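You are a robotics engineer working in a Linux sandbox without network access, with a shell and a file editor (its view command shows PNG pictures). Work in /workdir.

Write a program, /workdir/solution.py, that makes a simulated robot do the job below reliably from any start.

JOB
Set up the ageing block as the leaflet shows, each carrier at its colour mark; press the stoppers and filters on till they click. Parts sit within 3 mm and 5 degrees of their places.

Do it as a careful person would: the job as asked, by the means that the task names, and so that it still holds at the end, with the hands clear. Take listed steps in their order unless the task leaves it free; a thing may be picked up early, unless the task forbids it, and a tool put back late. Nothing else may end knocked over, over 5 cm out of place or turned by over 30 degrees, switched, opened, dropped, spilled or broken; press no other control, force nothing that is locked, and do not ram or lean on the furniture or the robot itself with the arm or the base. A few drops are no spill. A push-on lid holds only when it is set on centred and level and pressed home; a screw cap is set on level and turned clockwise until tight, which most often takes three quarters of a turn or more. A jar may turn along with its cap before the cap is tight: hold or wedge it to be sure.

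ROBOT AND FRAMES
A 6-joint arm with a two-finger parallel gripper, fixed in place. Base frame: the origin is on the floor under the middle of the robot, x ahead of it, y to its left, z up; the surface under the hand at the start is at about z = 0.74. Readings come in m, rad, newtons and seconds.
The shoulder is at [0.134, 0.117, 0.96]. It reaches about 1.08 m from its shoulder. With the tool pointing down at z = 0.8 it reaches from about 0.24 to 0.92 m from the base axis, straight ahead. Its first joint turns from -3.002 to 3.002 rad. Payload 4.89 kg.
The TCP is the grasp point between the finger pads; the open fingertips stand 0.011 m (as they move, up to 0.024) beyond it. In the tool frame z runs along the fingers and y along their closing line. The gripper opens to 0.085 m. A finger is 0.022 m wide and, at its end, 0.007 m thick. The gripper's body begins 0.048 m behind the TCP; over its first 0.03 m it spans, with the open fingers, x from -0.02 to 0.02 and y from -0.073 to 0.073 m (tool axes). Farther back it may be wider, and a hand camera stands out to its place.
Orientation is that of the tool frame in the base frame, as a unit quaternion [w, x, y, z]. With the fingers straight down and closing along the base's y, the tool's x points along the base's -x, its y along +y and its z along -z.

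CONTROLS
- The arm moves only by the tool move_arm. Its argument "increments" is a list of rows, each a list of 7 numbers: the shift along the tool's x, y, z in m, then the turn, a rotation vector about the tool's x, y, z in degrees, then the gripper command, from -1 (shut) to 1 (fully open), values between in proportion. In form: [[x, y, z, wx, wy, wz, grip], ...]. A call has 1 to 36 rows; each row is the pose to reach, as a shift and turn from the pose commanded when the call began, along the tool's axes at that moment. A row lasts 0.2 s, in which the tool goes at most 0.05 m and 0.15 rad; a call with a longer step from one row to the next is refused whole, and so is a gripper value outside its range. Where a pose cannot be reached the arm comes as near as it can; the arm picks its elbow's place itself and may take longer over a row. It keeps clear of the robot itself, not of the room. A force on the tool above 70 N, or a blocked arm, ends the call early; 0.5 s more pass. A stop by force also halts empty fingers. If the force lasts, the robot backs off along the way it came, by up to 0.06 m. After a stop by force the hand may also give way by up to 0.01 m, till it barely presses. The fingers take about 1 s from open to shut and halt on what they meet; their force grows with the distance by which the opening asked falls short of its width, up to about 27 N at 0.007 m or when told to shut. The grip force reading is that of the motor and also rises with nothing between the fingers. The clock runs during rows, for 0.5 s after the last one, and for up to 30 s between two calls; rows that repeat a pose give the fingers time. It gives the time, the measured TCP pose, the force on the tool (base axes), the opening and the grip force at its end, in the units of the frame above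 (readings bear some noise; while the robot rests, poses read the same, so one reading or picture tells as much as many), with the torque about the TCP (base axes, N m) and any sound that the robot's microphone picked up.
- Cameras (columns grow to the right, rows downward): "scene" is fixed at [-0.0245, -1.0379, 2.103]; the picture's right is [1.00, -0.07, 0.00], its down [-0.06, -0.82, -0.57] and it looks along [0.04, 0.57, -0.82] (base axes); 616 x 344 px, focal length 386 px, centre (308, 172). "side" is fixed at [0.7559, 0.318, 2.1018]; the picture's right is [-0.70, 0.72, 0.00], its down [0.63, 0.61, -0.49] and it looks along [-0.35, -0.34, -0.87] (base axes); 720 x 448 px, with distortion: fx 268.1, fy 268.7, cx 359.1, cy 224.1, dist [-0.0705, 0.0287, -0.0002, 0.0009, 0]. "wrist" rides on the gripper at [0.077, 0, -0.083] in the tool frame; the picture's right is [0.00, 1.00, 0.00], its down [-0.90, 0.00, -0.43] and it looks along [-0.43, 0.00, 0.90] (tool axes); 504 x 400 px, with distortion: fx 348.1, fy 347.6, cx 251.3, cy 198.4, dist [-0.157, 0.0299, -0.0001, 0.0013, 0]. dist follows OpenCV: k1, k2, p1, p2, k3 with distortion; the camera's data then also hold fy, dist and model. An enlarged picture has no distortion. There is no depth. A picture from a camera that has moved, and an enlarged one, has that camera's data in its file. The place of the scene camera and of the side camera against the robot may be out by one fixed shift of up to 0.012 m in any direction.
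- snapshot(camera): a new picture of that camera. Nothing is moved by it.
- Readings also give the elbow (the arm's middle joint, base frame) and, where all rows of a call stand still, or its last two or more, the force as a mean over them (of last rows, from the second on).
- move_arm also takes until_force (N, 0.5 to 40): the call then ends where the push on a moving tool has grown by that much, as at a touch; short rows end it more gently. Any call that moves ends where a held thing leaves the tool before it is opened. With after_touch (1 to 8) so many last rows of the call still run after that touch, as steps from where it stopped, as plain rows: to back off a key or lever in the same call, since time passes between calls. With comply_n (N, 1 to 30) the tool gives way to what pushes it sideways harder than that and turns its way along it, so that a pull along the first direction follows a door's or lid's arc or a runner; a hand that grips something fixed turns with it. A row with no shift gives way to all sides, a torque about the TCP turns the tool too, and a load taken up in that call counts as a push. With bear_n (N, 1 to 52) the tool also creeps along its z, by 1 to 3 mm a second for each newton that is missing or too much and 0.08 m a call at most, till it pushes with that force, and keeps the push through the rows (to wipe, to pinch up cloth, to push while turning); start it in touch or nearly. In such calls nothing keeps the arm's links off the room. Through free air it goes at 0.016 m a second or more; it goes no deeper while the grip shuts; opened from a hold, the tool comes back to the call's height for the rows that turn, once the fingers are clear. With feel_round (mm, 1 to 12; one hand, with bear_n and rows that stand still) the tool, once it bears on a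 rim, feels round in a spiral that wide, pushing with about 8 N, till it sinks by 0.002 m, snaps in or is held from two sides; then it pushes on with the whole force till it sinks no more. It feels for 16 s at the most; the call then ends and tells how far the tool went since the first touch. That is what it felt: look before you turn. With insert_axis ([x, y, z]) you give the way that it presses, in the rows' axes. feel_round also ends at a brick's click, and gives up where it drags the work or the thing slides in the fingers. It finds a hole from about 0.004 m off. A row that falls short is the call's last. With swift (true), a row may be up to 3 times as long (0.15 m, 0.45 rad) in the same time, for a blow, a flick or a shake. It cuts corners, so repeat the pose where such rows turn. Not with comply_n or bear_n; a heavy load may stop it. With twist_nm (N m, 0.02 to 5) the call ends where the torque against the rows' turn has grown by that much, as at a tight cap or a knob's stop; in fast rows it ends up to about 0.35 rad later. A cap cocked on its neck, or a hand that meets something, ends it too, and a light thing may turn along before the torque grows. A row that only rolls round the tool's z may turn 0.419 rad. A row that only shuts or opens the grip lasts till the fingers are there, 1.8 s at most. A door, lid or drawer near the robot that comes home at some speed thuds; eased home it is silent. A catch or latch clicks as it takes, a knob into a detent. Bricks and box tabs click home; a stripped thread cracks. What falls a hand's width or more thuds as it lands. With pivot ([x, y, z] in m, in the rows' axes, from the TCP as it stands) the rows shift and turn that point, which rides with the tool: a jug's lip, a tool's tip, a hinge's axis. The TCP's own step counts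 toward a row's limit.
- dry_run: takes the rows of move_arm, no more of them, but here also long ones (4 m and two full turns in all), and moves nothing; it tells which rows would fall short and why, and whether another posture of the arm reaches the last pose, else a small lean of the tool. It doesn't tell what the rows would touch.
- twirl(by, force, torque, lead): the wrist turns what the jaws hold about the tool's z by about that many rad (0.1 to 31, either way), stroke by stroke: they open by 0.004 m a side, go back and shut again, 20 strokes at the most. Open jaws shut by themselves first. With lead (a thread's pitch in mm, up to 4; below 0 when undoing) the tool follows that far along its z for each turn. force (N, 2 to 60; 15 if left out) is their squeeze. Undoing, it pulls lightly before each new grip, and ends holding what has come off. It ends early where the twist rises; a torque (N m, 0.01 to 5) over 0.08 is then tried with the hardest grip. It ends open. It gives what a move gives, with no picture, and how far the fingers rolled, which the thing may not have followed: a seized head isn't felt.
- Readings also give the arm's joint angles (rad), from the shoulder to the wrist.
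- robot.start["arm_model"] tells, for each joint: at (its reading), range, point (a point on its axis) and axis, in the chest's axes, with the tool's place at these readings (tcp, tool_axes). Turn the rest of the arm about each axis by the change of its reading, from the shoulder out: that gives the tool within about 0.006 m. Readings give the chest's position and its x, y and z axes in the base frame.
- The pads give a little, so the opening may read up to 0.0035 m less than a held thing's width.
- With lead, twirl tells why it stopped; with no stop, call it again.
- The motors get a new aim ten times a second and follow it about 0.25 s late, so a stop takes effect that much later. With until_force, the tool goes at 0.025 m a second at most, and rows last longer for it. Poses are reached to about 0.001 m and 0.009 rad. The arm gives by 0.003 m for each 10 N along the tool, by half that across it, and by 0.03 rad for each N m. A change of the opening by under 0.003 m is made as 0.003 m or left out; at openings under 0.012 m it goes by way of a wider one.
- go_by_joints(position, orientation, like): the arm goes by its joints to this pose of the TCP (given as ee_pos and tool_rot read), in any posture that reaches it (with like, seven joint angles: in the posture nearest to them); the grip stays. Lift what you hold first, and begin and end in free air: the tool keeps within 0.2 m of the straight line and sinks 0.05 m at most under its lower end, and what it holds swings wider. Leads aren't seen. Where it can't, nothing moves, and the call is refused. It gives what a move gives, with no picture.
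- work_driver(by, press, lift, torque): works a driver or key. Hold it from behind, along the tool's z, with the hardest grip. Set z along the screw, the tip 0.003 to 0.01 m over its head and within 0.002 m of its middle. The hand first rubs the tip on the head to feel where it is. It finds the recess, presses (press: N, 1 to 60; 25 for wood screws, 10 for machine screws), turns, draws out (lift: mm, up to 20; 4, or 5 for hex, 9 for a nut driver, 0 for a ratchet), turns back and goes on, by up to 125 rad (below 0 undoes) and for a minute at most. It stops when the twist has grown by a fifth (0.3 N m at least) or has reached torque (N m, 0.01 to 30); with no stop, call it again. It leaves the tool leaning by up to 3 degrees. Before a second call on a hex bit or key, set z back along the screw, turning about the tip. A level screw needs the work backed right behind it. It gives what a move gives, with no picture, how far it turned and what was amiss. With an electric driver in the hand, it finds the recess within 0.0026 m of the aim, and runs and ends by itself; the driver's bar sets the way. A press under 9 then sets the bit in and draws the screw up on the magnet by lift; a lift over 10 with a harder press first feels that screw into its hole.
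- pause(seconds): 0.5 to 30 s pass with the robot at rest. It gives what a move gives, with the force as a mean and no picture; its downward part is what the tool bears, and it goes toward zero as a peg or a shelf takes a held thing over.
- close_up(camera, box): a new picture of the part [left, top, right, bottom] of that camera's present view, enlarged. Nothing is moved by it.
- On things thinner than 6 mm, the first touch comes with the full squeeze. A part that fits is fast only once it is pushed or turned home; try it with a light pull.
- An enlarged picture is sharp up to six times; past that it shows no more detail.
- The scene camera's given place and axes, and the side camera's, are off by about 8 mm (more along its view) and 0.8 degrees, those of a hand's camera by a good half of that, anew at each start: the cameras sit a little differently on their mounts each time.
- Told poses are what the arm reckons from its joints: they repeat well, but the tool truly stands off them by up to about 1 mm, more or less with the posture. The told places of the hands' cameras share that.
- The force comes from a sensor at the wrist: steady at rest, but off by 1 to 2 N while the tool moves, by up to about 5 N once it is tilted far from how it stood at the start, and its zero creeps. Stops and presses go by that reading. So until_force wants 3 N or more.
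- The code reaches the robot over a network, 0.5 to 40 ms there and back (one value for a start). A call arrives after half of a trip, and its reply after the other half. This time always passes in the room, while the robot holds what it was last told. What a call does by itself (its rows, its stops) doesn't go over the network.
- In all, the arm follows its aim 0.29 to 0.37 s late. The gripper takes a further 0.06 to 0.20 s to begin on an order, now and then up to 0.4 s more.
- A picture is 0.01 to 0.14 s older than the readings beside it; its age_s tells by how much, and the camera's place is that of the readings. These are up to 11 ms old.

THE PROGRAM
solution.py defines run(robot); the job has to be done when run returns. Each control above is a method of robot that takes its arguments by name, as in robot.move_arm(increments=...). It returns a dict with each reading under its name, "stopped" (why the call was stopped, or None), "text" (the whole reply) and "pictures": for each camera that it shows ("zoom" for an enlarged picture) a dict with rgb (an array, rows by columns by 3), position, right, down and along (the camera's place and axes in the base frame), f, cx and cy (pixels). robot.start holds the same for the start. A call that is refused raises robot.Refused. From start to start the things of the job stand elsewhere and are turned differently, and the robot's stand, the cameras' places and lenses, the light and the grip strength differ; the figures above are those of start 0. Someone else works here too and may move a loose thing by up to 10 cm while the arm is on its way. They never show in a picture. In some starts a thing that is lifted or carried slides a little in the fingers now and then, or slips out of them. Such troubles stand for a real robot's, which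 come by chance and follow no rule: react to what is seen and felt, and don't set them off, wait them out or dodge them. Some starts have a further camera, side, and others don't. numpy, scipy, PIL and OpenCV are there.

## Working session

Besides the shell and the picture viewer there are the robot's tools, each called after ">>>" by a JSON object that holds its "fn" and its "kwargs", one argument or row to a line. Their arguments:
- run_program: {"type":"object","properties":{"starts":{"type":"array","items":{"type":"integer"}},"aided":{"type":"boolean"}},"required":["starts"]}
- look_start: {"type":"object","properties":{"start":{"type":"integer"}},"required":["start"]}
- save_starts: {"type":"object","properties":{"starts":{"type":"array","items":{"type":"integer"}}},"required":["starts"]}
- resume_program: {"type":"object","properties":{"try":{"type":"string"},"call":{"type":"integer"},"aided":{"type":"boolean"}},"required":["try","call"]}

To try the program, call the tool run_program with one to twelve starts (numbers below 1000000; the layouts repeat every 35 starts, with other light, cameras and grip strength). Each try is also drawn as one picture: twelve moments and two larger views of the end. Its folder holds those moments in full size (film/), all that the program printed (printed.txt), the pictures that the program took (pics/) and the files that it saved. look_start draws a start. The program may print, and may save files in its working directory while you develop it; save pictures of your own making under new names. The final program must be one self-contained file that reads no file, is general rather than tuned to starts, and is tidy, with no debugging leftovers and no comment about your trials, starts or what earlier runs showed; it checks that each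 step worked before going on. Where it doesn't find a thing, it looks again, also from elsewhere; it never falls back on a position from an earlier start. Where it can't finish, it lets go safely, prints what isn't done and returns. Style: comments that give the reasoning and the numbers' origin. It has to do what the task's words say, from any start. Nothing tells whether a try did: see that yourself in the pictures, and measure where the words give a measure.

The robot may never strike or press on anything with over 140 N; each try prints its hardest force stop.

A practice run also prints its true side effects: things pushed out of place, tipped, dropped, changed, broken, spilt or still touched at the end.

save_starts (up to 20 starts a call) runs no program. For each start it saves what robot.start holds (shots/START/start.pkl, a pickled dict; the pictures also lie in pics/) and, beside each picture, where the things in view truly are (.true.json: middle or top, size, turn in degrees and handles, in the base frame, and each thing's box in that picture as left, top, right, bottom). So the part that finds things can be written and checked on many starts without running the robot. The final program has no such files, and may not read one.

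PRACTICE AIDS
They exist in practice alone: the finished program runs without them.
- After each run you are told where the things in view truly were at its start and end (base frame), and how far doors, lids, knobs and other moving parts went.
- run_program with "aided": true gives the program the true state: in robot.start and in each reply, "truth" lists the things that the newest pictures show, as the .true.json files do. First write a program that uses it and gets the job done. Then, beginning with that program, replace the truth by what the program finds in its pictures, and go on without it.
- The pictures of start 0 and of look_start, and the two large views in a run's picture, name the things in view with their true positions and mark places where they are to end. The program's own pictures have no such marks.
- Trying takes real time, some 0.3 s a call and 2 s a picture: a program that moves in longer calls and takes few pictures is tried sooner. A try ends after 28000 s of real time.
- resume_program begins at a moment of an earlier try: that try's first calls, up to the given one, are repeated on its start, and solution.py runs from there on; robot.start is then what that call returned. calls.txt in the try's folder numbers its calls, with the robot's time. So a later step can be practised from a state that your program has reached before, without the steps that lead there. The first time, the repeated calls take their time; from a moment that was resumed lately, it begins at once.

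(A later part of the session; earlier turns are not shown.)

```bash
cd /workdir; cat src/k_hands*
```

```text
# ---------------------------------------------------------------- taking and setting down

# A push (N) that tells a touch from the 1 to 2 N by which the reading is off in motion.
TOUCH = 4.0
# Rows this long (m) take the tool along at 7.5 mm/s; a stop takes 0.35 s, and so comes some 9 N late.
CREEP = 0.0015
# A stopper is gripped only this much (m) under its width, with some 10 N: a hard grip would squash
# its bore, which is just 1.2 mm wider than the stem.
GENTLE = 0.0057
# How far a held part may be off its expected pose: shifts across, along the closing line and upward
# (m), roll, pitch and spin (rad), then its apparent size and its squash (shares; blur changes them by
# 1 or 2 %). On its rest it keeps its height and slant; aloft it may sink between the pads and swing.
RESTING = (0.0015, 0.002, 0.0002, 0.02, 0.003, 0.3, 0.02, 0.03)
ALOFT = (0.001, 0.0003, 0.003, 0.003, 0.05, 0.1, 0.02, 0.0)
# Against the size that it showed on its rest, a thick part's size tells a slide along the line of sight.
SLID = (0.004, 0.0003, 0.004, 0.003, 0.05, 0.1, 0.004, 0.01)


def holding(arm):
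    """Whether the fingers still press on something as wide as the part; the pads give by up to 0.0035 m."""
    return (arm.held is not None and arm.reading["grasp_force"] > 0.6 and arm.opening > 0.0003
            and -0.005 - 0.005 * arm.held.kind.soft < arm.opening - arm.grip.width < 0.003)


def fit_held(arm, picture, leeway, across=0.0, up=0.0, pitch=0.0):
    """Fits the held part to the picture, starting this far off its expected pose.

    Returns the share of edges found, its pose in the tool frame, and its apparent size and squash."""
    kind, tool, hold = arm.held.kind, arm.pose, arm.hold
    closing, start = np.array([0, 1.0, 0]), np.array([across, 0, up, 0, pitch, 0, *arm.looks])
    shifts = frame(UP @ tool.axes, closing)
    turns = np.column_stack([np.cross(closing, hold.axis), closing, hold.axis])
    handle = hold.inverse()((tip_depth(arm.opening) - 0.008) * UP)[2] * UP
    squash = min(arm.opening / arm.grip.width, 1) if kind.soft else 1

    def moved(x):
        pivot = Pose(hold(handle), hold.axes).nudged(np.concatenate([shifts @ x[:3], turns @ x[3:6]]))
        return Pose(pivot(-handle), pivot.axes)

    def outline(x, _):
        x = start + x
        pose = moved(x)
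        points, tangents, seen = kind.outline(pose, tool.inverse()(picture.camera.at))
        points = pose.at + (points - pose.at) * (1 + x[6]) * (1, squash + x[7], 1)
        return tool(points), tangents @ tool.axes.T, seen

    x, _, shares = fit_outline(outline, (*leeway[:7], leeway[7] * kind.soft), [picture],
                               (0.0025, 0.0015, 0.001, 0.0005, 0.0005))
    return shares[0], moved(start + x), (start + x)[6:]


def held_picture(arm):
    return arm.world.strike_out(arm.close_up(extent(arm.held.kind, arm.pose * arm.hold), 0.01))


def grasp(arm, part, grip, tool):
    """Takes the open hand down to this pose and shuts it on the part."""
    world, kind = arm.world, part.kind
    arm.set_fingers(grip.width + 2 * GAPE)
    above = tool.shifted(0.05 * UP)
    arm.travel(above)
    # It may have been moved while the arm was on its way.
    picture = arm.close_up(extent(kind, part.pose), 0.008)
    in_view = picture.shows(extent(kind, part.pose)).mean() > 0.3
    pose, shares = fit_part(world, part, part.pose, [world.strike_out(picture)], (0.002, 0.001),
                            (0.001, 0.001, 0.0003, 0, 0, 0.01))
    note("hover", part, shares, apart(kind, pose, part.pose), in_view, picture=picture)
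    if in_view and not part.placed and (shares[0] < 0.3 or apart(kind, pose, part.pose) > 0.004):
        raise Trouble(f"the {part} is no longer where it was")
    arm.line(tool, until_force=TOUCH)
    if 0.002 < norm(arm.pose.at - tool.at) < 0.008:
        # So far down there are only leads and plugs, off which a fingertip slides.
        note("nudge", arm.pose.at - tool.at)
        arm.line(tool.shifted(-0.001 * UP), step=CREEP / 3, until_force=2 * TOUCH)
    snags = np.vstack([world.snags, arm.pose(fingertips(arm.asked))])
    if norm(arm.pose.at - tool.at) > 0.0025:
        note("blocked", arm.pose.at - tool.at, arm.reading["stopped"])
        world.snags = snags
        arm.line(above)
        raise Trouble(f"the fingers met something on the way to the {part}")
    arm.set_fingers(grip.width - GENTLE if kind.soft else 0)
    arm.held, arm.grip, arm.hold, arm.looks = part, grip, arm.pose.inverse() * part.pose, (0.0, 0.0)
    note("grip", part, arm.opening, grip.width, grip.lean, arm.reading["grasp_force"], arm.force)
    if not holding(arm):
        world.snags = snags
        release(arm)
        raise Trouble(f"the fingers didn't get hold of the {part}")


def take(arm, part, plan, rise):
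    """Grips a part as planned and lifts it by rise."""
    grasp(arm, part, plan.grip, plan.pick)
    # The pads have centred it, and may have rolled it.
    picture = held_picture(arm)
    share, hold, looks = fit_held(arm, picture, RESTING)
    note("taken", part, share, (hold.at - arm.hold.at) * 1000, np.degrees(rotvec(hold.axes @ arm.hold.axes.T)), looks, picture=picture, curves=[part.kind.outline(arm.pose * hold, picture.camera.at)], keep=arm)
    if share > 0.35 and apart(part.kind, hold, arm.hold) < 0.005:
        arm.hold, arm.looks = hold, looks
    part.pose = None
    if arm.line(arm.pose.shifted(rise * UP), until_force=15) or not holding(arm):
        raise Trouble(f"the {part} didn't come up ({arm.reading['stopped']})")


def release(arm):
    """Opens the fingers a little and draws them up and off the part."""
    arm.held.pose = arm.pose * arm.hold
    arm.held = None
    arm.set_fingers(max(arm.grip.width, arm.opening) + 2 * GAPE)
    arm.line(arm.pose.shifted(0.05 * UP), step=0.01)


def sight_held(arm):
    """Measures how the part sits between the pads; it may have slid or swung. Returns by how much."""
    kind, picture, before = arm.held.kind, held_picture(arm), arm.hold
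    thick = kind.radius > 0.015
    share, hold, _ = fit_held(arm, picture, ALOFT)
    others = [fit_held(arm, picture, SLID if thick else ALOFT, *start)[:2]
              for start in grid((-0.003, 0, 0.003), (-0.009, -0.006, -0.003, 0, 0.003), span(-0.45, 0.45, 0.15))]
    other_share, other = max(others, key=lambda fit: fit[0] - 5 * apart(kind, before, fit[1]))
    first = share
    # One rim is easily taken for the next, so a fit far off has to be clearly better.
    if other_share > share + 0.12 or (thick and other_share > share and apart(kind, hold, other) > 0.002):
        share, hold = other_share, other
    note("held", arm.held, share, (hold.at - arm.hold.at) * 1000, np.degrees(rotvec(hold.axes @ arm.hold.axes.T)), "first", first, "other", other_share, picture=picture, curves=[arm.held.kind.outline(arm.pose * hold, picture.camera.at)], keep=arm)
    if share < 0.35:
        raise Trouble(f"the {arm.held} can't be made out in the fingers")
    arm.hold = hold
    return apart(kind, before, hold)


def placing(arm, goal, rise, keyed=False):
    """The best pose of the tool that brings the held part to goal: (cost, pose)."""
    options = Options(arm.world, arm.held, goal, rise, only=Grip(arm.hold, arm.grip.width, 0.0))
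    options.weigh(0)
    costs = options.cost[0] + 0.5 * np.abs(options.q[0] - arm.joints) @ EFFORT
    costs[keyed & (np.abs(np.sin(SPINS)) > 0.01)] = np.inf
    return costs.min(), options.tool(0, costs.argmin())


def lower(arm, goal, beyond, force=TOUCH):
    """Goes down to goal and up to beyond past it, creeping near it, till the part is borne."""
    above = goal.shifted(0.005 * UP)
    if arm.pose.at[2] > above.at[2] and arm.line(above, step=0.004, until_force=force):
        return
    arm.line(goal.shifted(-beyond * UP), step=CREEP, until_force=force)


def set_down(arm, tool):
    """Sets the held part down, the tool being at this pose when it rests."""
    arm.travel(tool.shifted(0.05 * UP))
    lower(arm, tool, 0.012)
    note("set down", arm.held, (arm.pose.at - tool.at) * 1000, arm.reading["stopped"])
    release(arm)


def put_aside(arm):
    """Gets rid of the held part at a free place, in any way that it can rest there."""
    world, part = arm.world, arm.held
    cost, tool = min([placing(arm, halt, 0.05) for halt in halts(world, part, 180)] + [(np.inf, None)],
                     key=lambda pair: pair[0])
    if not np.isfinite(cost):
        # No pose suits, so it is lowered as it hangs, till it touches.
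        spot = free_spots(world, part)[0]
        spheres = arm.load()
        low = (arm.pose(spheres[:, :3])[:, 2] - spheres[:, 3]).min()
        middle = (arm.pose * arm.hold).at
        tool = arm.pose.shifted(spot - (middle[0], middle[1], min(low, arm.lowest(arm.joints[None])[0])))
    set_down(arm, tool)


# ---------------------------------------------------------------- seating

def sight_target(arm, socket):
    """Where the held part's middle is as it enters, and at the end; None if the place isn't seen.

    Part and place are seen in one view, so the arm's and the camera's errors drop out."""
    world, kind, block = arm.world, arm.held.kind, arm.world.fixtures[BLOCK]
    seat, carrier = socket.seat(block, kind), socket.parts.get(CARRIER)
    if carrier:
        picture = arm.close_up(extent(STEM, carrier.pose)[:-1], 0.02)
    else:
        picture = arm.close_up(block(grid(np.clip(socket.x + np.array([-0.06, 0.06]), -0.115, 0.115), (-0.03, 0.03), (0,))), 0.008)
    for low, high, radius in () if kind.glass else kind.solids:
        picture.cover((arm.pose * arm.hold)(np.vstack([circle((0, 0, z), radius + 0.0005, 16)[0] for z in (low, high)])))

    def fit_stem(start):
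        x, _, shares = fit_outline(lambda x, _: STEM.outline(carrier.pose.shifted(start + x), picture.camera.at),
                                   (0.002, 0.002, 0), [picture], (0.002, 0.001, 0.0005))
        return shares[0] - 20 * norm(start + x), start + x

    if carrier:
        # The stem has some play in the tube and in the stopper.
        share, shift = best_of([fit_stem(start) for start in grid((-0.003, 0, 0.003), (-0.003, 0, 0.003), (0,))])
        mouth = carrier.pose(CARRIER.half * UP) + shift
        curves = [STEM.outline(carrier.pose.shifted(shift), picture.camera.at)]
    else:
        pose, (share,) = fit_fixture(BLOCK, block, [picture], (0.002, 0.001, 0.0005), height=0.0003)
        shift = socket.seat(pose, kind).at - seat.at
        mouth = shift + (socket.parts[TUBE].pose(TUBE.half * UP) if TUBE in socket.parts else seat.at)
        curves = [BLOCK.outline(pose)]
    note("target", share, shift * 1000, (mouth - seat.at)[:2] * 1000, picture=picture, curves=curves)
    if share < 0.35 or norm(shift) > 0.005:
        return None
    return np.array([*mouth[:2], seat.at[2] + kind.sink]), seat.at + shift * (1, 1, 0)


def enter(arm, axes, mouth, feel):
    """Brings the held part's middle to mouth and on into the opening; tells whether it went in."""
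    kind = arm.held.kind
    over = Pose(mouth + 0.005 * UP - axes @ arm.hold.at, axes)
    inside = over.shifted(-(0.005 + min(0.01, kind.sink / 2)) * UP)
    if not arm.line(over, step=0.005, until_force=TOUCH):
        arm.settle(over)
    # After a stop the hand may have backed off, so a slower touch follows.
    if not (arm.line(inside, step=CREEP, until_force=TOUCH + 2) and arm.line(inside, step=CREEP / 3, until_force=TOUCH)):
        # In a gentle grip a part that has missed tips or slides unfelt.
        return not kind.soft or sight_held(arm) < 0.0045
    note("rim", ((arm.pose * arm.hold).at - mouth) * 1000, arm.force)
    if feel:
        arm.rows([arm.pose], rest=3, bear_n=8, feel_round=4, insert_axis=[float(v) for v in -UP @ arm.pose.axes])
        note("felt", ((arm.pose * arm.hold).at - mouth) * 1000, arm.reading["text"][-200:])
    else:
        # A picture leaves open how far along the line of sight the part's end is; the touch tells.
        sight_held(arm)
        part = arm.pose * arm.hold
        sight = part(-kind.half * UP) - arm.pose(LENS)
        depth = np.clip(mouth[2] - part.at[2], -0.008, 0.008)
        arm.hold = arm.pose.inverse() * part.shifted(sight * depth / sight[2])
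    return arm.clicked or (arm.pose * arm.hold).at[2] < mouth[2] - 0.004


def push_home(arm, end):
    """Slides the held part down till its middle is at end; tells whether it is home."""
    kind = arm.held.kind
    home = Pose(end - arm.pose.axes @ arm.hold.at, arm.pose.axes)
    if kind.soft:
        # Only a hard grip can press it, which is safe once its plug (0.014 m long) is at the tube.
        for force in (TOUCH, 2 * TOUCH):
            lower(arm, home.shifted(0.003 * UP), 0, force)
            if arm.pose.at[2] < home.at[2] + 0.016:
                break
        else:
            return False
        arm.set_fingers(0)
    for force in (15, 22, 30, 38) if kind.clicks else (TOUCH + 2, 10, 15):
        if not arm.clicked:
            # The arm gives by 0.3 mm a newton.
            lower(arm, home, 0.008 + 0.0003 * force, force)
        left = arm.pose.at[2] - home.at[2]
        note("push", force, left * 1000, arm.force, arm.opening, arm.clicked)
        if arm.clicked if kind.clicks else left < 0.003:
            return True
    return not kind.clicks and left < 0.008


def seat_held(arm, socket):
    """Brings the held part into its socket and lets go of it there."""
    world, part, kind = arm.world, arm.held, arm.held.kind
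    misses, searched = 0, False
    for _ in range(8):
        seat = socket.seat(world.fixtures[BLOCK], kind)
        cost, tool = placing(arm, seat, kind.sink + HOVER, kind is CARRIER)
        if not np.isfinite(cost):
            raise Trouble(f"the {part} can't be seated as it is held")
        arm.travel(tool.shifted((kind.sink + HOVER) * UP))
        if sight_held(arm) > 0.006:
            continue
        target = sight_target(arm, socket)
        if target is None and searched:
            raise Trouble(f"the place for the {part} can't be made out")
        if target is None:
            searched = True
            refind_block(arm)
            continue
        cost, tool = placing(arm, seat, kind.sink + HOVER, kind is CARRIER)
        if not np.isfinite(cost) or angle(tool.axes[:, 1], arm.pose.axes[:, 1]) > 25:
            continue
        mouth, end = target
        arm.clicked = False
        entered = enter(arm, tool.axes, mouth, feel=misses > 0 and not kind.soft)
        # Where it was felt in, the touch knows the place better than the camera.
        if entered and push_home(arm, end + ((arm.pose * arm.hold).at - mouth) * (1, 1, 0)):
            return release(arm)
        if not holding(arm):
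            raise Trouble(f"the {part} slipped out of the fingers")
        if entered and kind.clicks and not arm.asked:
            # Squeezed onto the stem, it would pull the carrier out with it.
            release(arm)
            break
        misses += 1
        rise = seat.at[2] + kind.sink + HOVER - (arm.pose * arm.hold).at[2]
        if arm.line(arm.pose.shifted(rise * UP), until_force=15) or misses > 2:
            break
    raise Trouble(f"the {part} doesn't go home")


def refind_block(arm):
    """Finds the block anew after it has been moved."""
    block = find_block(arm)
    pictures = []
    for side in (-1, 1):
        overlook(arm, bearing(block.at) + side * 0.15, min(norm(block.at[:2] - SHOULDER[:2]) - 0.15, 0.66), 1.22, 7)
        pictures.append(arm.close_up(block(BLOCK.points), 0.02))
    block, shares = fit_fixture(BLOCK, block, pictures)
    note("block", block.at, shares)
    if shares.max() > 0.5:
        arm.world.move_block(block)


def sits(arm, part, socket):
    """Checks from close by that a part sits at its place, within the job's 3 mm and 5 degrees."""
    world, kind = arm.world, part.kind
    seat, tried = socket.seat(world.fixtures[BLOCK], kind), []
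    for _ in range(3):
        pictures, sights = close_views(arm, part, seat, tried)
        tried += sights
        pose, shares = fit_part(world, part, Pose(seat.at, frame(UP, part.pose.axes[:, 1])), pictures)
        note("sits", part, shares, (pose.at - seat.at) * 1000, angle(pose.axis, UP), picture=pictures[0], curves=[kind.outline(pose, pictures[0].camera.at)])
        off = pose.at - seat.at
        # Sideways the hole leaves it 2 mm of play at most, so there the camera's own 1.5 mm are allowed for.
        if shares.mean() > 0.45 and abs(off[2]) < 0.003 and norm(off[:2]) < 0.0045 and angle(pose.axis, UP) < 4.5:
            part.pose = pose
            if CARRIER in socket.parts:
                # What sits on the stem has centred it.
                carrier = socket.parts[CARRIER]
                carrier.pose = Pose((*pose.at[:2], carrier.pose.at[2]), frame(UP, carrier.pose.axes[:, 1]))
            return True
    return False


def twist(arm, socket):
    """By how much (rad) a carrier is turned from its place, by an enlarged view of its specimens."""
    world, carrier = arm.world, socket.parts[CARRIER]
    seat = socket.seat(world.fixtures[BLOCK], CARRIER)
    # Seen from low down and up to 50 degrees from face on, one strip shifts against the other by
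    # some 0.2 mm a degree; at 25 degrees their edges stand apart best.
    views = [(tool, sight, abs(90 - angle(unit(sight * (1, 1, 0)), seat.axes[:, 0])))
             for tool, sight in arm.viewpoints(seat(-0.01 * UP), (0.2, 0.24, 0.28, 0.33), (48, 55, 62))]
    tried = []
    for _ in range(3 if views else 0):
        tool, sight, _ = min(views, key=lambda view: 0.3 * arm.effort(view[0]) + 4 * norm(view[0](LENS) - seat.at)
                             + 3 * view[1][2] ** 2 + ((view[2] - 25) / 30) ** 2 + 5 * (view[2] > 50)
                             + sum(max(2 - angle(view[1], other) / 15, 0) for other in tried))
        tried.append(sight)
        arm.travel(tool)
        picture = arm.close_up(seat(np.outer((-0.03, 0.008), UP)), 0.012)

        def fit(across, spin):
            start = np.concatenate([across * unit(np.cross(sight, UP)), spin * UP])
            x, _, shares = fit_outline(lambda x, _: WAIST.outline(seat.nudged(start + x), picture.camera.at),
                                       (0.0015, 0.0015, 0.001, 0, 0, 0.2), [picture], (0.002, 0.001, 0.0005, 0.0003), 0.0001)
            return shares[0], start + x

        share, x = best_of([fit(*start) for start in grid((-0.0015, 0, 0.0015), np.radians(np.arange(-90, 90, 6)))])
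        note("twist", np.degrees(x[5]), share, x[:3] * 1000, angle(sight, -UP), abs(90 - angle(unit(sight * (1, 1, 0)), seat.axes[:, 0])), picture=picture, curves=[WAIST.outline(seat.nudged(x), picture.camera.at)], truth=seat)
        if share > 0.55:
            carrier.pose = Pose(carrier.pose.at, seat.nudged(x).axes)
            return (x[5] + np.pi / 2) % np.pi - np.pi / 2
    raise Trouble("the carrier's specimens can't be made out")


def true_up(arm, socket):
    """Turns a carrier where it stands, by its stem or its filter, till it is well within the job's 5 degrees."""
    for _ in range(4):
        off = twist(arm, socket)
        if abs(off) < np.radians(3.5 if FILTER in socket.parts else 2.5):
            return True
        carrier = socket.parts[CARRIER]
        part = socket.parts.get(FILTER, carrier)
        options = Options(arm.world, part, part.pose, 0.05, (carrier,))
        plan = plan_move(options, options, True)
        if not plan.grip:
            break
        grasp(arm, part, plan.grip, plan.pick)
        back = Pose(part.pose.at, turn(-off * UP)) * Pose(-part.pose.at, np.eye(3))
        arm.line(back * arm.pose)
        carrier.pose = back * carrier.pose
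        release(arm)
    return False
```

```bash
cd /workdir; cat src/l_job*; cat drv/log.py; cat summ.py
```

```text
# ---------------------------------------------------------------- the job

def candidates(world, kind, socket):
    """The loose parts that may go into this socket; a carrier has to have the hue of its mark."""
    return [part for part in world.loose() if part.kind is kind and (kind is not CARRIER or part.hue @ socket.hue > 0.7)]


def in_the_way(world, kind, seat):
    """The loose parts that lie where a part has to pass on its way to the seat."""
    way = seat(np.outer(span(-kind.half, kind.half + kind.sink, 0.005), UP))
    way = way[way[:, 2] > BLOCK.top - 0.005]
    return [part for part in world.loose() if part.gaps(way).min() < kind.radius]


def lift_for(world, part):
    """How far a part has to be lifted to be free: further if it is in a hole of the block."""
    local = world.fixtures[BLOCK].inverse()(part.pose.at)
    in_hole = np.hypot(local[0] - BLOCK.holes[:, 0], local[1]).min() < 0.012
    return max(0.05, in_hole * (part.kind.seat + part.kind.sink + HOVER - local[2]))


def plan_aside(world, part, away_from=None):
    """The cheapest way to take a part to a free place."""
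    start, best = Options(world, part, part.pose, 0.05), Plan(np.inf)
    for halt in halts(world, part, 180, away_from):
        plan = plan_move(start, Options(world, part, halt, 0.05), False, best.cost)
        best = plan if plan.grip else best
    return best


def neighbours_in_the_way(world, part, seat):
    """The fewest loose parts near this one without which it could be seated."""
    near = [other for other in world.loose() if other is not part and norm(other.pose.at - part.pose.at) < 0.25]
    if not (near and plan_seating(world, part, seat, near).grip):
        return []
    for other in sorted(near, key=lambda other: -norm(other.pose.at - part.pose.at)):
        rest = [one for one in near if one is not other]
        if rest and plan_seating(world, part, seat, rest).grip:
            near = rest
    return near


def plan_step(world, part, seat):
    """Which part to move and how, to get this part toward its seat (with seat None: out of the way).

    One that can't be seated from where it is goes to a roomier place, or its neighbours do. The
    clutter's outline is generous, so at last the hand may brush it; it comes in by feel."""
    for brush in (0.0, 0.008, 0.016):
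        world.brush = brush
        plan = plan_seating(world, part, seat) if seat else Plan(np.inf)
        moved, plan = part, plan if plan.grip else plan_aside(world, part)
        for other in neighbours_in_the_way(world, part, seat) if seat and not plan.grip else ():
            if not plan.grip:
                moved, plan = other, plan_aside(world, other, part.pose.at)
        if plan.grip:
            break
    world.brush = 0.0
    if not plan.grip:
        raise Trouble(f"there is no way to get hold of the {part}")
    return moved, plan


def advance(arm, kind, socket):
    """One move toward filling a socket with a part of this kind; tells whether one now sits there."""
    world = arm.world
    seat = socket.seat(world.fixtures[BLOCK], kind)
    parts = candidates(world, kind, socket)
    if not parts:
        raise Trouble(f"no {kind.name} for it is to be seen")
    # What lies over the socket goes first; then the easiest part, which makes room for the others.
    first = in_the_way(world, kind, seat) or parts
    part = min(first, key=lambda part: plan_seating(world, part, seat).cost) if len(first) > 1 else first[0]
    if not inspect(arm, part):
        look_round(arm)
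        return False
    part, plan = plan_step(world, part, seat if part in parts else None)
    note("plan", part, plan.cost, plan.seating, plan.grip.lean, angle(plan.pick.axis, -UP), angle(plan.drop.axis, -UP))
    take(arm, part, plan, lift_for(world, part))
    if not plan.seating:
        set_down(arm, plan.drop)
        if not inspect(arm, part):
            look_round(arm)
        return False
    seat_held(arm, socket)
    # What has clicked is fast: pulling at it would draw out what it sits on.
    part.placed = sits(arm, part, socket) or (kind.clicks and arm.clicked)
    if part.placed:
        socket.parts[kind] = part
    return part.placed


def recover(arm):
    """After a step went wrong: sets down what is still held and brings the hand up, open."""
    if holding(arm):
        put_aside(arm)
    arm.held = None
    arm.line(Pose(*forward(arm.raised(arm.pose, CRUISE))[:2]), until_force=15)


def fill(arm, kind, socket):
    """Tries till a part of this kind sits in the socket; tells whether it does."""
    troubles = 0
    for _ in range(12):
        try:
            if kind in socket.parts or advance(arm, kind, socket):
                # Whatever goes onto a carrier may have turned it.
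                if CARRIER in socket.parts and not true_up(arm, socket):
                    print(f"the carrier in {socket.name} may not face the front squarely")
                return True
        except Trouble as trouble:
            print(f"{kind.name} for {socket.name}: {trouble}")
            try:
                recover(arm)
                if troubles >= 4:
                    break
                # A lost part may lie anywhere; and at a second mishap the map itself may be at fault.
                if troubles or any(part.pose is None for part in arm.world.parts):
                    look_round(arm, troubles)
            except Trouble as trouble:
                print(f"while starting afresh: {trouble}")
            troubles += 1
    return kind in socket.parts


def take_stock(arm, sockets):
    """Finds the block, calibrates the camera on it, finds the parts and reads the marks."""
    world = arm.world
    world.move_block(find_block(arm))
    # Till the camera is calibrated, a first survey only serves to keep the arm off tall things.
    world.cloud = stereo_cloud(survey(arm, bearing(world.fixtures[BLOCK].at)))
    map_clutter(world)
    block, pictures = calibrate(arm, world.fixtures[BLOCK])
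    world.move_block(block)
    pictures += look_round(arm)
    for socket in sockets:
        # The marks are on the front of the block's base, in line with the bores.
        mark = grid(socket.x + span(-0.008, 0.008, 0.004), (-0.046, -0.043, -0.040), (-0.045,))
        socket.hue = hue(world, pictures, world.fixtures[BLOCK](mark))


def run(robot):
    world = World()
    arm = Arm(robot, world)
    *bores, hole = [Socket(name, x) for name, x in zip(("bore 1", "bore 2", "bore 3", "the small hole"), BLOCK.holes[:, 0])]
    # The leaflet's order.
    steps = [(THERMOMETER, hole)] + [(kind, bore) for kind in (TUBE, CARRIER, STOPPER, FILTER) for bore in bores]
    world.parts = [Part(kind) for kind, _ in steps]
    try:
        take_stock(arm, bores)
        for kind, socket in list(steps):
            # A part can only go onto the one before it.
            if all(other is not socket for _, other in steps[:steps.index((kind, socket))]) and fill(arm, kind, socket):
                steps.remove((kind, socket))
        recover(arm)
    except Trouble as trouble:
        print(f"stopped: {trouble}")
    print("Not done: " + ", ".join(f"{kind.name} in {socket.name}" for kind, socket in steps) if steps else "All is set up.")


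import os, time, sys
_LOG = open("log.txt", "w"); _N = [0]; _R = [None]; _T0 = time.time()
np.set_printoptions(precision=3, suppress=True, linewidth=200)
import pickle
def note(*a, picture=None, curves=(), keep=None, truth=None):
    tag = ""
    if keep is not None:
        pickle.dump(dict(rgb=picture.rgb, f=picture.f, centre=picture.centre, cam=(picture.camera.at, picture.camera.axes), open=np.packbits(picture.open),
                         tool=(keep.pose.at, keep.pose.axes), hold=(keep.hold.at, keep.hold.axes), opening=keep.opening, width=keep.grip.width, kind=keep.held.kind.name), open(f"n{_N[0] + 1:03d}.pkl", "wb"))
    if truth is not None and "truth" in _R[0].robot.start:
        T = [t for t in _R[0].robot.snapshot(camera="wrist")["truth"] if t["name"] == "specimen carrier" and norm(np.array(t["centre"]) - truth.at) < 0.02]
        a += ("TRUE", [round((t["yaw"] - np.degrees(np.arctan2(truth.axes[1, 0], truth.axes[0, 0])) + 90) % 180 - 90, 1) for t in T])
    if picture is not None:
        _N[0] += 1; tag = f"[n{_N[0]:03d}]"
        im = picture.rgb[:, :, ::-1].copy(); im[~picture.open] = im[~picture.open] * 0.7
        for p, _, seen in curves:
            for u in picture.project(p[seen]):
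                if np.abs(u).max() < 3000: cv2.circle(im, (int(u[0] * 8), int(u[1] * 8)), 8, (0, 0, 255), -1, cv2.LINE_AA, 3)
        cv2.putText(im, f"{tag} {a[0]}", (3, 16), 0, .55, (0, 255, 255)); cv2.imwrite(f"n{_N[0]:03d}.jpg", im)
    print(f"{_R[0].reading['time']:.0f}", *[f"{v:.4g}" if isinstance(v, (float, np.floating)) else v for v in a], tag, file=_LOG, flush=True)
_init = Arm.__init__
def _arm(s, *a): _init(s, *a); _R[0] = s
Arm.__init__ = _arm
_rows = Arm.rows
def _logged(s, poses, rest=1, **o):
    r = _rows(s, poses, rest, **o)
    if s.reading.get("heard") or (r and "until_force" not in o): note("!!", s.reading.get("heard"), r, s.pose.at, s.opening)
    return r
Arm.rows = _logged
_ti = Trouble.__init__
def _trouble(s, m): _ti(s, m); note("TROUBLE", m)
Trouble.__init__ = _trouble
_run = run
def run(robot):
    _run(robot); import resource; note("end", time.time() - _T0, resource.getrusage(0).ru_maxrss // 1024)
import sys,re,glob,numpy as np
# summ.py run [start]: anomalies in the logs
def nums(s): return [float(x) for x in re.findall(r'-?\d+\.?\d*(?:e-?\d+)?',re.sub(r'\[n\d+\]|np.float\d+','',s))]
for d in sorted(glob.glob(f'runs/{int(sys.argv[1]):03d}_start{sys.argv[2] if len(sys.argv)>2 else "*"}'),key=lambda d:int(d.split('start')[1])):
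    print('==',d); tw=[]
    for l in open(d+'/log.txt'):
        w=l.split(); 
        if len(w)<2 or not w[0].isdigit(): continue
        k=w[1]; n=nums(l)[1:]; show=False
        if k in('TROUBLE','rim','felt','blocked','nudge','gone','block','doubtful','set','aside'): show=True
        if k=='!!' and 'snap' not in l: show=True
        if k=='held': show=n[0]<.5 or np.linalg.norm(n[1:4])>1.5 or np.linalg.norm(n[4:7])>3
        if k=='taken': show=n[0]<.45 or np.linalg.norm(n[1:4])>2.5
        if k=='hover': show=n[0]<.4 or n[1]>.002
        if k=='target': show=n[0]<.5 or np.linalg.norm(n[1:4])>2
        if k=='sits': show=np.mean(n[:2])<.5 or np.linalg.norm(n[2:5])>2.2 or n[5]>2.5
        if k=='inspect': show=n[0]<{'thermometer':.42,'tube':.75,'carrier':.7,'stopper':.78,'filter':.93}[w[2]]
        if k=='plan': show=n[0]>5
        if k=='push': show=n[0]>22 or (n[0]>6 and n[0]<15)
        if k=='twist': tw.append(f"{n[0]:.1f}"+(f"/{n[-1]:.0f}" if 'TRUE' in l and '[]' not in l else '')); show=n[1]<.42
        if k=='end': print('  twists',' '.join(tw),'real',round(n[0]),'MB',n[1:])
        if show: print(' ',re.sub(r'\s+',' ',l.replace('np.float64','').replace('; the commanded pose is now the measured one',''))[:150])
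```

```bash
cd /workdir; sed 's/np.float64//g' runs/032_start20/log.txt | cut -c1-170 | grep -v -e candidate -e doubtful | head -90; ls runs/032_start20 | grep -v '^n[0-9]'
```

```text
109 inspect carrier 0.9043 [ 0.816 -0.314  0.823] 0.06653 0.001016 
120 inspect carrier 0.8251 [ 0.815 -0.384  0.824] 0.3527 0.001111 
131 inspect carrier 0.8168 [ 0.813 -0.454  0.824] 0.1267 0.0008554 
141 inspect filter 1.251 [ 0.646 -0.324  0.752] 0.1405 0.001277 
148 inspect filter 1.189 [ 0.77  -0.495  0.76 ] 0.05945 0.0009991 
156 inspect filter 1.275 [ 0.94  -0.436  0.752] 0.06714 0.0007448 
171 inspect stopper 1.059 [0.891 0.145 0.754] 0.05855 0.0005272 
178 inspect stopper 1.057 [0.744 0.217 0.763] 0.4425 0.0009334 
187 inspect stopper 1.07 [0.64  0.087 0.754] 0.2772 0.0007401 
196 inspect tube 0.9882 [0.651 0.186 0.796] 0.1031 0.002805 
207 inspect tube 0.9836 [0.852 0.006 0.795] 0.2393 0.001183 
218 inspect tube 0.9725 [0.726 0.077 0.803] 0.1378 0.003814 
236 inspect thermometer 0.3185 [ 0.802 -0.607  0.744] 88.54 0.003302 
243 inspect thermometer 0.3243 [ 0.802 -0.607  0.744] 89.73 0.001361 
251 inspect thermometer 0.3236 [ 0.802 -0.608  0.744] 89.4 0.001347 
266 inspect thermometer 0.1539 [0.955 0.462 0.753] 81.11 0.01488 
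273 inspect thermometer 0.1853 [0.958 0.331 0.745] 82.52 0.01006 
290 inspect thermometer 0.4485 [ 0.656 -0.389  0.752] 72.6 0.1104 
297 inspect thermometer 0.5031 [ 0.657 -0.389  0.752] 72.71 0.0004196 
304 inspect thermometer 0.4832 [ 0.657 -0.389  0.753] 72.81 0.0002573 
304 plan thermometer 3.95 True -52.5 20.31 52.5 
310 hover thermometer [0.655] 0.0006377 True [n001]
315 grip thermometer 0.0287 0.029 -52.5 36.1 [-1.8  0.1  0.9] 
315 taken thermometer 0.6351 [0.612 0.205 0.194] [-0.854  0.025 -0.105] [0.024 0.   ] [n002]
324 held thermometer 0.7162 [-1.243  0.019 -0.485] [ 0.094 -0.419  0.029] first 0.7162 other 0.7251 [n003]
324 target 0.8357 [0.234 0.1   0.061] [0.234 0.1  ] [n004]
334 rim [-0.296 -0.397 -0.418] [ 0.1 -0.4  3. ] 
334 held thermometer 0.7344 [-0.045  0.121 -0.075] [ 0.02  -0.165  0.007] first 0.7344 other 0.7932 [n005]
338 held thermometer 0.7424 [ 0.12  -0.176  0.365] [ 0.184 -0.353  0.016] first 0.7424 other 0.7785 [n006]
338 target 0.8307 [0.481 0.24  0.06 ] [0.481 0.24 ] [n007]
347 rim [ 0.815 -0.005 -0.318] [-0.2 -1.4  2.7] 
369 felt [ -2.366  -3.443 -46.74 ] l's z of: [5.76, -0.175]
the tool went since the first touch: [-0.0029, -0.0043, -0.0015]
chest position: [-0.0001, 0.0002, 0.96]
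chest axes: [[1.0, 0.0, 0.0], [0.0, 1.0, -0.0003], [0.0, 0.0003, 1.0]] 
370 push 6 -1.74 [0.8 1.3 4. ] 0.0287 False 
380 sits thermometer [0.914 0.863] [-2.76  -1.782  0.078] 1.065 [n008]
387 inspect tube 1.005 [0.852 0.006 0.796] 0.2659 0.0006361 
387 plan tube 0.006765 True 0 0.2659 5.332e-06 
393 hover tube [0.681] 0.000286 True [n009]
397 grip tube 0.0308 0.032 0 36.5 [0.  0.1 0.2] 
397 taken tube 0.6372 [ 0.094  0.035 -0.002] [-0.201  0.002 -0.028] [0.005 0.   ] [n010]
403 held tube 0.6537 [-0.26  -0.168 -0.068] [-0.054 -0.185 -0.095] first 0.6537 other 0.6602 [n011]
403 target 0.9839 [-1.724 -0.528 -0.042] [-1.724 -0.528] [n012]
417 push 6 0.9725 [-0.3  0.   0. ] 0.0308 False 
427 sits tube [0.761 0.792] [-1.868 -0.811  0.688] 0.4042 [n013]
434 inspect tube 0.9991 [0.651 0.186 0.796] 0.2801 0.0005072 
434 plan tube 0.004316 True 0 0.2801 5.332e-06 
442 hover tube [0.671] 0.0003796 True [n014]
446 grip tube 0.0315 0.032 0 36.8 [-0.2 -0.3  0. ] 
446 taken tube 0.6356 [ 0.089  0.261 -0.007] [0.025 0.027 0.074] [0.007 0.   ] [n015]
453 held tube 0.7595 [-0.113 -0.454  0.236] [ 0.04  -0.059  0.021] first 0.7595 other 0.765 [n016]
453 target 0.9374 [-1.485 -0.577  0.008] [-1.485 -0.577] [n017]
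466 push 6 0.1628 [-0.1  0.1  0. ] 0.0315 False 
477 sits tube [0.728 0.743] [-2.706 -0.381  0.784] 0.3018 [n018]
483 inspect tube 0.9505 [0.725 0.077 0.804] 0.1279 0.0002277 
483 plan tube 0.009117 True 0 0.1279 5.332e-06 
491 hover tube [0.668] 0.0003331 True [n019]
495 grip tube 0.0315 0.032 0 37.1 [-0.1 -0.5  0. ] 
495 taken tube 0.596 [-0.151  0.148 -0.004] [0.118 0.002 0.022] [0.004 0.   ] [n020]
502 held tube 0.7288 [ 0.16  -0.249  0.644] [-0.056 -0.111 -0.056] first 0.7288 other 0.7264 [n021]
502 target 0.8846 [-1.625 -0.437  0.016] [-1.625 -0.437] [n022]
515 push 6 -0.3319 [ 0.1 -0.3 -0.2] 0.0311 False 
524 sits tube [0.679 0.817] [-0.397 -0.391  0.217] 0.1788 [n023]
529 inspect carrier 1.001 [ 0.815 -0.384  0.823] 0.09042 0.001328 
529 plan carrier 0.1445 True 0 0.09042 5.193e-06 
534 hover carrier [0.865] 0.0001048 True [n024]
538 grip carrier 0.008 0.008 0 37.1 [ 0.3 -0.3 -0.5] 
538 taken carrier 0.6667 [ 0.092 -0.453 -0.   ] [-0.258  0.008  1.795] [0.002 0.   ] [n025]
546 held carrier 0.7473 [-0.092  0.957 -0.739] [-0.281 -0.507 -7.905] first 0.7473 other 0.7473 [n026]
546 target 0.974 [-1.658 -0.359 -0.002] [-3.542 -0.782] [n027]
563 push 6 0.9207 [ 0.1 -0.7  0.1] 0.0077 False 
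572 sits carrier [0.769 0.622] [-2.317 -1.65   0.554] 0.07757 [n028]
575 twist 1.412 0.7912 [-2.675 -0.514  0.419] 62 31.77 [n029]
582 inspect carrier 0.9154 [ 0.813 -0.454  0.823] 0.1218 0.0003063 
582 plan carrier 0.1431 True 0 0.1218 5.193e-06 
588 hover carrier [0.838] 0.0001117 True [n030]
592 grip carrier 0.008 0.008 0 36.7 [ 0.3 -0.5 -0.6] 
592 taken carrier 0.6506 [ 0.286 -0.491 -0.003] [-0.474  0.001  0.575] [0.003 0.   ] [n031]
600 held carrier 0.5316 [0.908 0.361 0.835] [-0.117  0.804  1.976] first 0.5316 other 0.5788 [n032]
600 target 0.8697 [-1.528 -0.344 -0.017] [-4.2   -0.437] [n033]
615 push 6 8.188 [ 0.  -0.8  0.1] 0.0077 False 
618 push 10 8.288 [ 0.5 -0.6  0.7] 0.0077 False 
621 push 15 8.088 [ 0.4 -0.3  0.7] 0.0077 False 
627 held carrier 0.7106 [2.283 0.818 1.958] [-0.394 -1.131 -7.571] first 0.548 other 0.7106 [n034]
627 target 0.8909 [-1.704 -0.438 -0.028] [-4.377 -0.531] [n035]
642 push 6 7.633 [ 0.  -0.3 -0.1] 0.0077 False 
645 push 10 7.733 [ 0.  -0.2  0.8] 0.0077 False 
648 push 15 7.433 [ 0.8 -0.1  1.7] 0.0077 False 
658 sits carrier [0.713 0.599] [-1.612  0.29   0.292] 0.009725 [n036]
calls.txt
film
film.png
log.txt
pics
printed.txt
solution.py
```

```bash
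cd /workdir; cat show.py | head -30; python3 show.py -c 2 -s 1.6 32_20 4 5 6 7 && echo ok; sed -n 1,200p runs/032_start20/calls.txt | sed -n 95,135p | cut -c1-150
```

```text
import sys,cv2,numpy as np,glob
# show.py run(s) n n n ... ; run as 013_4 ; [-s scale] [-c cols]
a=sys.argv[1:]; sc=1.0; cols=4; ims=[]; d=None
while a:
    x=a.pop(0)
    if x=='-s': sc=float(a.pop(0))
    elif x=='-c': cols=int(a.pop(0))
    elif '_' in x: r,s=x.split('_'); d=f'runs/{int(r):03d}_start{s}'
    else:
        im=cv2.imread(f'{d}/n{int(x):03d}.jpg'); cv2.putText(im,d[5:],(3,390),0,.5,(0,255,255)); ims.append(cv2.resize(im,None,fx=sc,fy=sc,interpolation=cv2.INTER_CUBIC if sc>1 else cv2.INTER_AREA))
h,w=ims[0].shape[:2]; cols=min(cols,len(ims)); M=np.zeros(((len(ims)+cols-1)//cols*h,cols*w,3),np.uint8)
for k,i in enumerate(ims): M[k//cols*h:k//cols*h+h,k%cols*w:k%cols*w+w]=i[:h,:w]
cv2.imwrite('pics/m.png',M)
ok
95 124.4 s move_arm
96 124.4 s close_up
97 129.6 s move_arm
98 131.0 s move_arm
99 131.1 s close_up
100 137.1 s move_arm
101 137.1 s close_up
102 140.6 s move_arm
103 140.6 s close_up
104 145.0 s move_arm
105 145.0 s close_up
106 148.3 s move_arm
107 148.3 s close_up
108 153.0 s move_arm
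109 153.0 s close_up
110 156.5 s move_arm
111 156.5 s close_up
112 163.6 s move_arm
113 163.6 s close_up
114 169.3 s move_arm
115 170.7 s move_arm
116 170.7 s close_up
117 174.9 s move_arm
118 174.9 s close_up
119 178.2 s move_arm
120 178.2 s close_up
121 182.9 s move_arm
122 182.9 s close_up
123 186.6 s move_arm
124 186.6 s close_up
125 192.6 s move_arm
126 192.6 s close_up
127 195.9 s move_arm
128 195.9 s close_up
129 203.9 s move_arm
130 204.0 s close_up
131 207.2 s move_arm
132 207.2 s close_up
133 214.6 s move_arm
134 214.6 s close_up
135 217.9 s move_arm
```

View /workdir/pics/m.png

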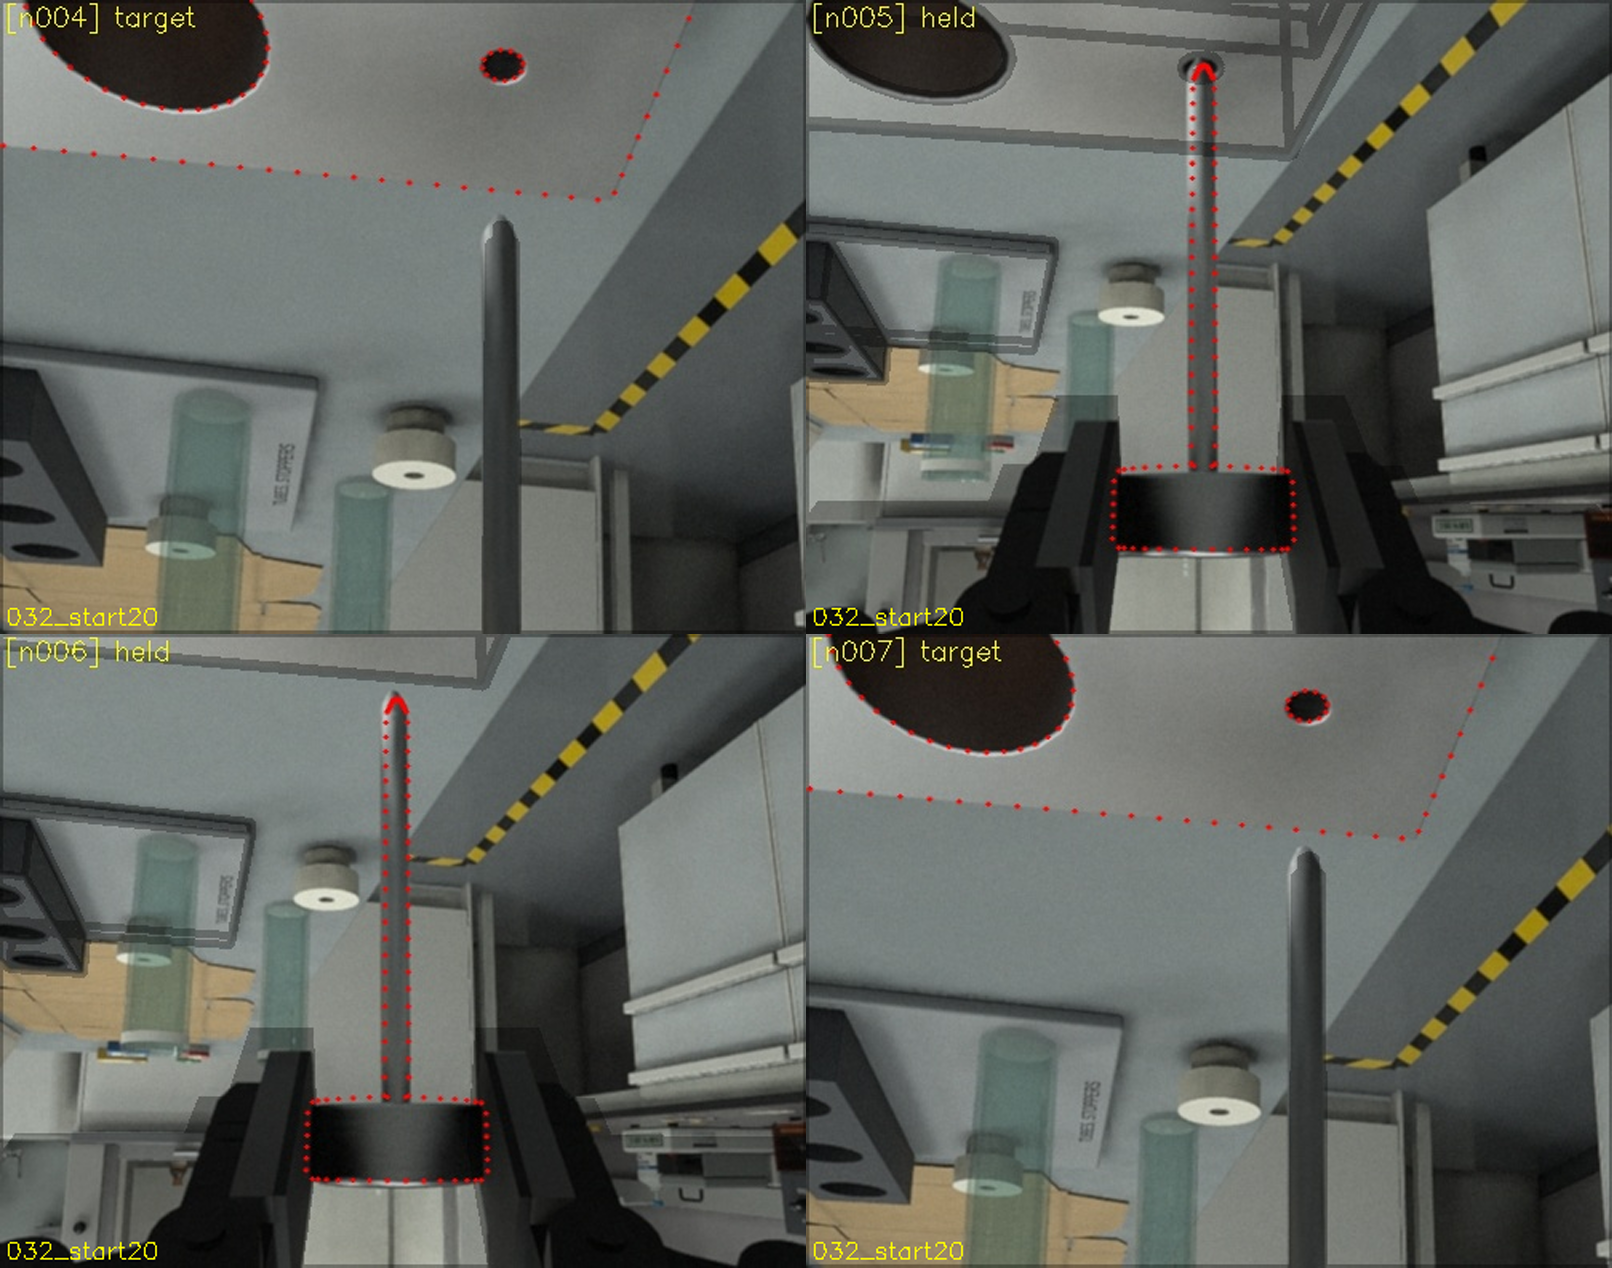

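```bash
cd /workdir; for k in thermometer; do grep -H "taken $k" runs/02[5-9]_*/log.txt runs/03*/log.txt | sed 's/np.float64//g; s/runs\///; s/\/log.txt//' | cut -c1-150; done; grep -H -e " rim " -e " felt " runs/02[2-9]_*/log.txt runs/03*/log.txt | sed 's/np.float64//g; s/runs\///; s/\/log.txt//' | cut -c1-120;  grep -H "plan thermometer" runs/025_*/log.txt runs/032*/log.txt | sed 's/np.float64//g; s/runs\///; s/\/log.txt//'
```

```text
025_start13:263 taken thermometer 0.6343 [0.568 0.022 0.09 ] [-0.625  0.024  0.01 ] [0.019 0.   ] [n002]
025_start14:303 taken thermometer 0.6535 [-0.419 -0.765 -0.485] [-1.048  0.011 -0.003] [0.004 0.   ] [n002]
025_start15:257 taken thermometer 0.6456 [-0.231 -0.287 -0.027] [-1.128  0.019  0.752] [0.017 0.   ] [n002]
025_start15:298 taken thermometer 0.8871 [-0.116  0.685 -0.174] [-0.43   0.023 -0.297] [0.011 0.   ] [n004]
025_start16:342 taken thermometer 0.7589 [0.124 0.454 0.05 ] [-0.643  0.014  0.061] [0.009 0.   ] [n002]
025_start17:280 taken thermometer 0.837 [-0.07  -0.066 -0.222] [-1.909  0.01  -0.197] [0.013 0.   ] [n002]
025_start22:282 taken thermometer 0.6738 [ 0.022  0.128 -0.086] [ 0.081 -0.001  0.588] [0.011 0.   ] [n002]
025_start22:322 taken thermometer 0.8141 [ 0.236 -0.019  0.225] [-2.476  0.01  -0.645] [0.009 0.   ] [n004]
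032_start14:284 taken thermometer 0.662 [-0.531 -0.919 -0.534] [ 0.171 -0.015  0.893] [-0.002  0.   ] [n002]
032_start20:315 taken thermometer 0.6351 [0.612 0.205 0.194] [-0.854  0.025 -0.105] [0.024 0.   ] [n002]
032_start23:268 taken thermometer 0.469 [-0.849 -0.562  0.003] [ 0.06   0.001 -0.274] [0.002 0.   ] [n002]
032_start23:308 taken thermometer 0.7555 [-0.164 -0.242 -0.276] [-0.781  0.017 -0.666] [-0.004  0.   ] [n004]
032_start24:244 taken thermometer 0.6506 [-0.977  0.07   0.197] [-0.301  0.007  0.365] [0.018 0.   ] [n002]
032_start24:287 taken thermometer 0.8967 [-0.175  1.874 -0.203] [ 0.074 -0.008 -0.179] [0.001 0.   ] [n004]
032_start26:280 taken thermometer 0.8246 [-0.886  0.431 -0.87 ] [-0.727  0.004  0.15 ] [0.003 0.   ] [n002]
032_start27:273 taken thermometer 0.6042 [-0.392  0.887 -0.506] [ 0.465  0.003 -0.533] [0.001 0.   ] [n002]
032_start34:243 taken thermometer 0.6558 [-0.197 -1.045 -0.155] [-0.015  0.004  0.033] [0.004 0.   ] [n002]
032_start34:284 taken thermometer 0.806 [-0.398 -0.254 -0.48 ] [-0.033 -0.004  0.047] [-0.003  0.   ] [n004]
022_start19:342 rim [-0.134 -0.023  1.004] [ 0.5 -0.6  3. ] 
023_start30:530 rim [ 0.005  1.001 -1.411] [-0.9  2.8  0.3] 
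023_start30:543 rim [-1.194  0.147  2.7  ] [-1.   2.   0.2] 
023_start30:548 felt [ -3.372   0.597 -40.768] : [0.0, 0.0001, 0.9597]
025_start16:362 rim [ 0.045 -0.384 -0.276] [3.4 1.8 0. ] 
025_start16:376 rim [-0.175 -0.861 -0.406] [ 3.2  1.8 -0.1] 
025_start16:386 felt [ -2.5    -1.996 -45.245] -0.0001, -0.0001, 0.96]
032_start20:334 rim [-0.296 -0.397 -0.418] [ 0.1 -0.4  3. ] 
032_start20:347 rim [ 0.815 -0.005 -0.318] [-0.2 -1.4  2.7] 
032_start20:369 felt [ -2.366  -3.443 -46.74 ] l's z of: [5.76, -0.175]
032_start34:891 rim [ 0.002 -0.955  1.826] [ 2.  -0.1  1.4] 
025_start13:251 plan thermometer 4.35 True -60 11.88 60 
025_start14:291 plan thermometer 3.851 True -45 34.08 45 
025_start15:242 plan thermometer 6.596 False -82.5 1.729 1.5 
025_start15:288 plan thermometer 2.886 True -30 50.61 30 
025_start16:332 plan thermometer 4.626 True -60 21.08 60 
025_start17:270 plan thermometer 3.619 True -45 35.65 45 
025_start22:267 plan thermometer 7.112 False -90 18.22 9 
025_start22:310 plan thermometer 2.687 True -30 50.82 30 
025_start34:246 plan thermometer 6.6 False -82.5 7.962 1.5 
025_start34:276 plan thermometer 6.648 False -82.5 7.849 1.5 
032_start14:272 plan thermometer 3.908 True -45 34.64 45 
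032_start20:304 plan thermometer 3.95 True -52.5 20.31 52.5 
032_start23:256 plan thermometer 6.402 False -82.5 0.6719 1.5 
032_start23:296 plan thermometer 2.724 True -22.5 58.03 22.5 
032_start24:233 plan thermometer 7.03 False -90 18.3 9 
032_start24:276 plan thermometer 2.6 True -30 51.01 30 
032_start26:269 plan thermometer 2.349 True -30 44.74 30 
032_start27:256 plan thermometer 6.007 True -60 24.81 60 
032_start34:228 plan thermometer 6.608 False -82.5 7.823 1.5 
032_start34:273 plan thermometer 2.91 True -30 51.23 30 
```

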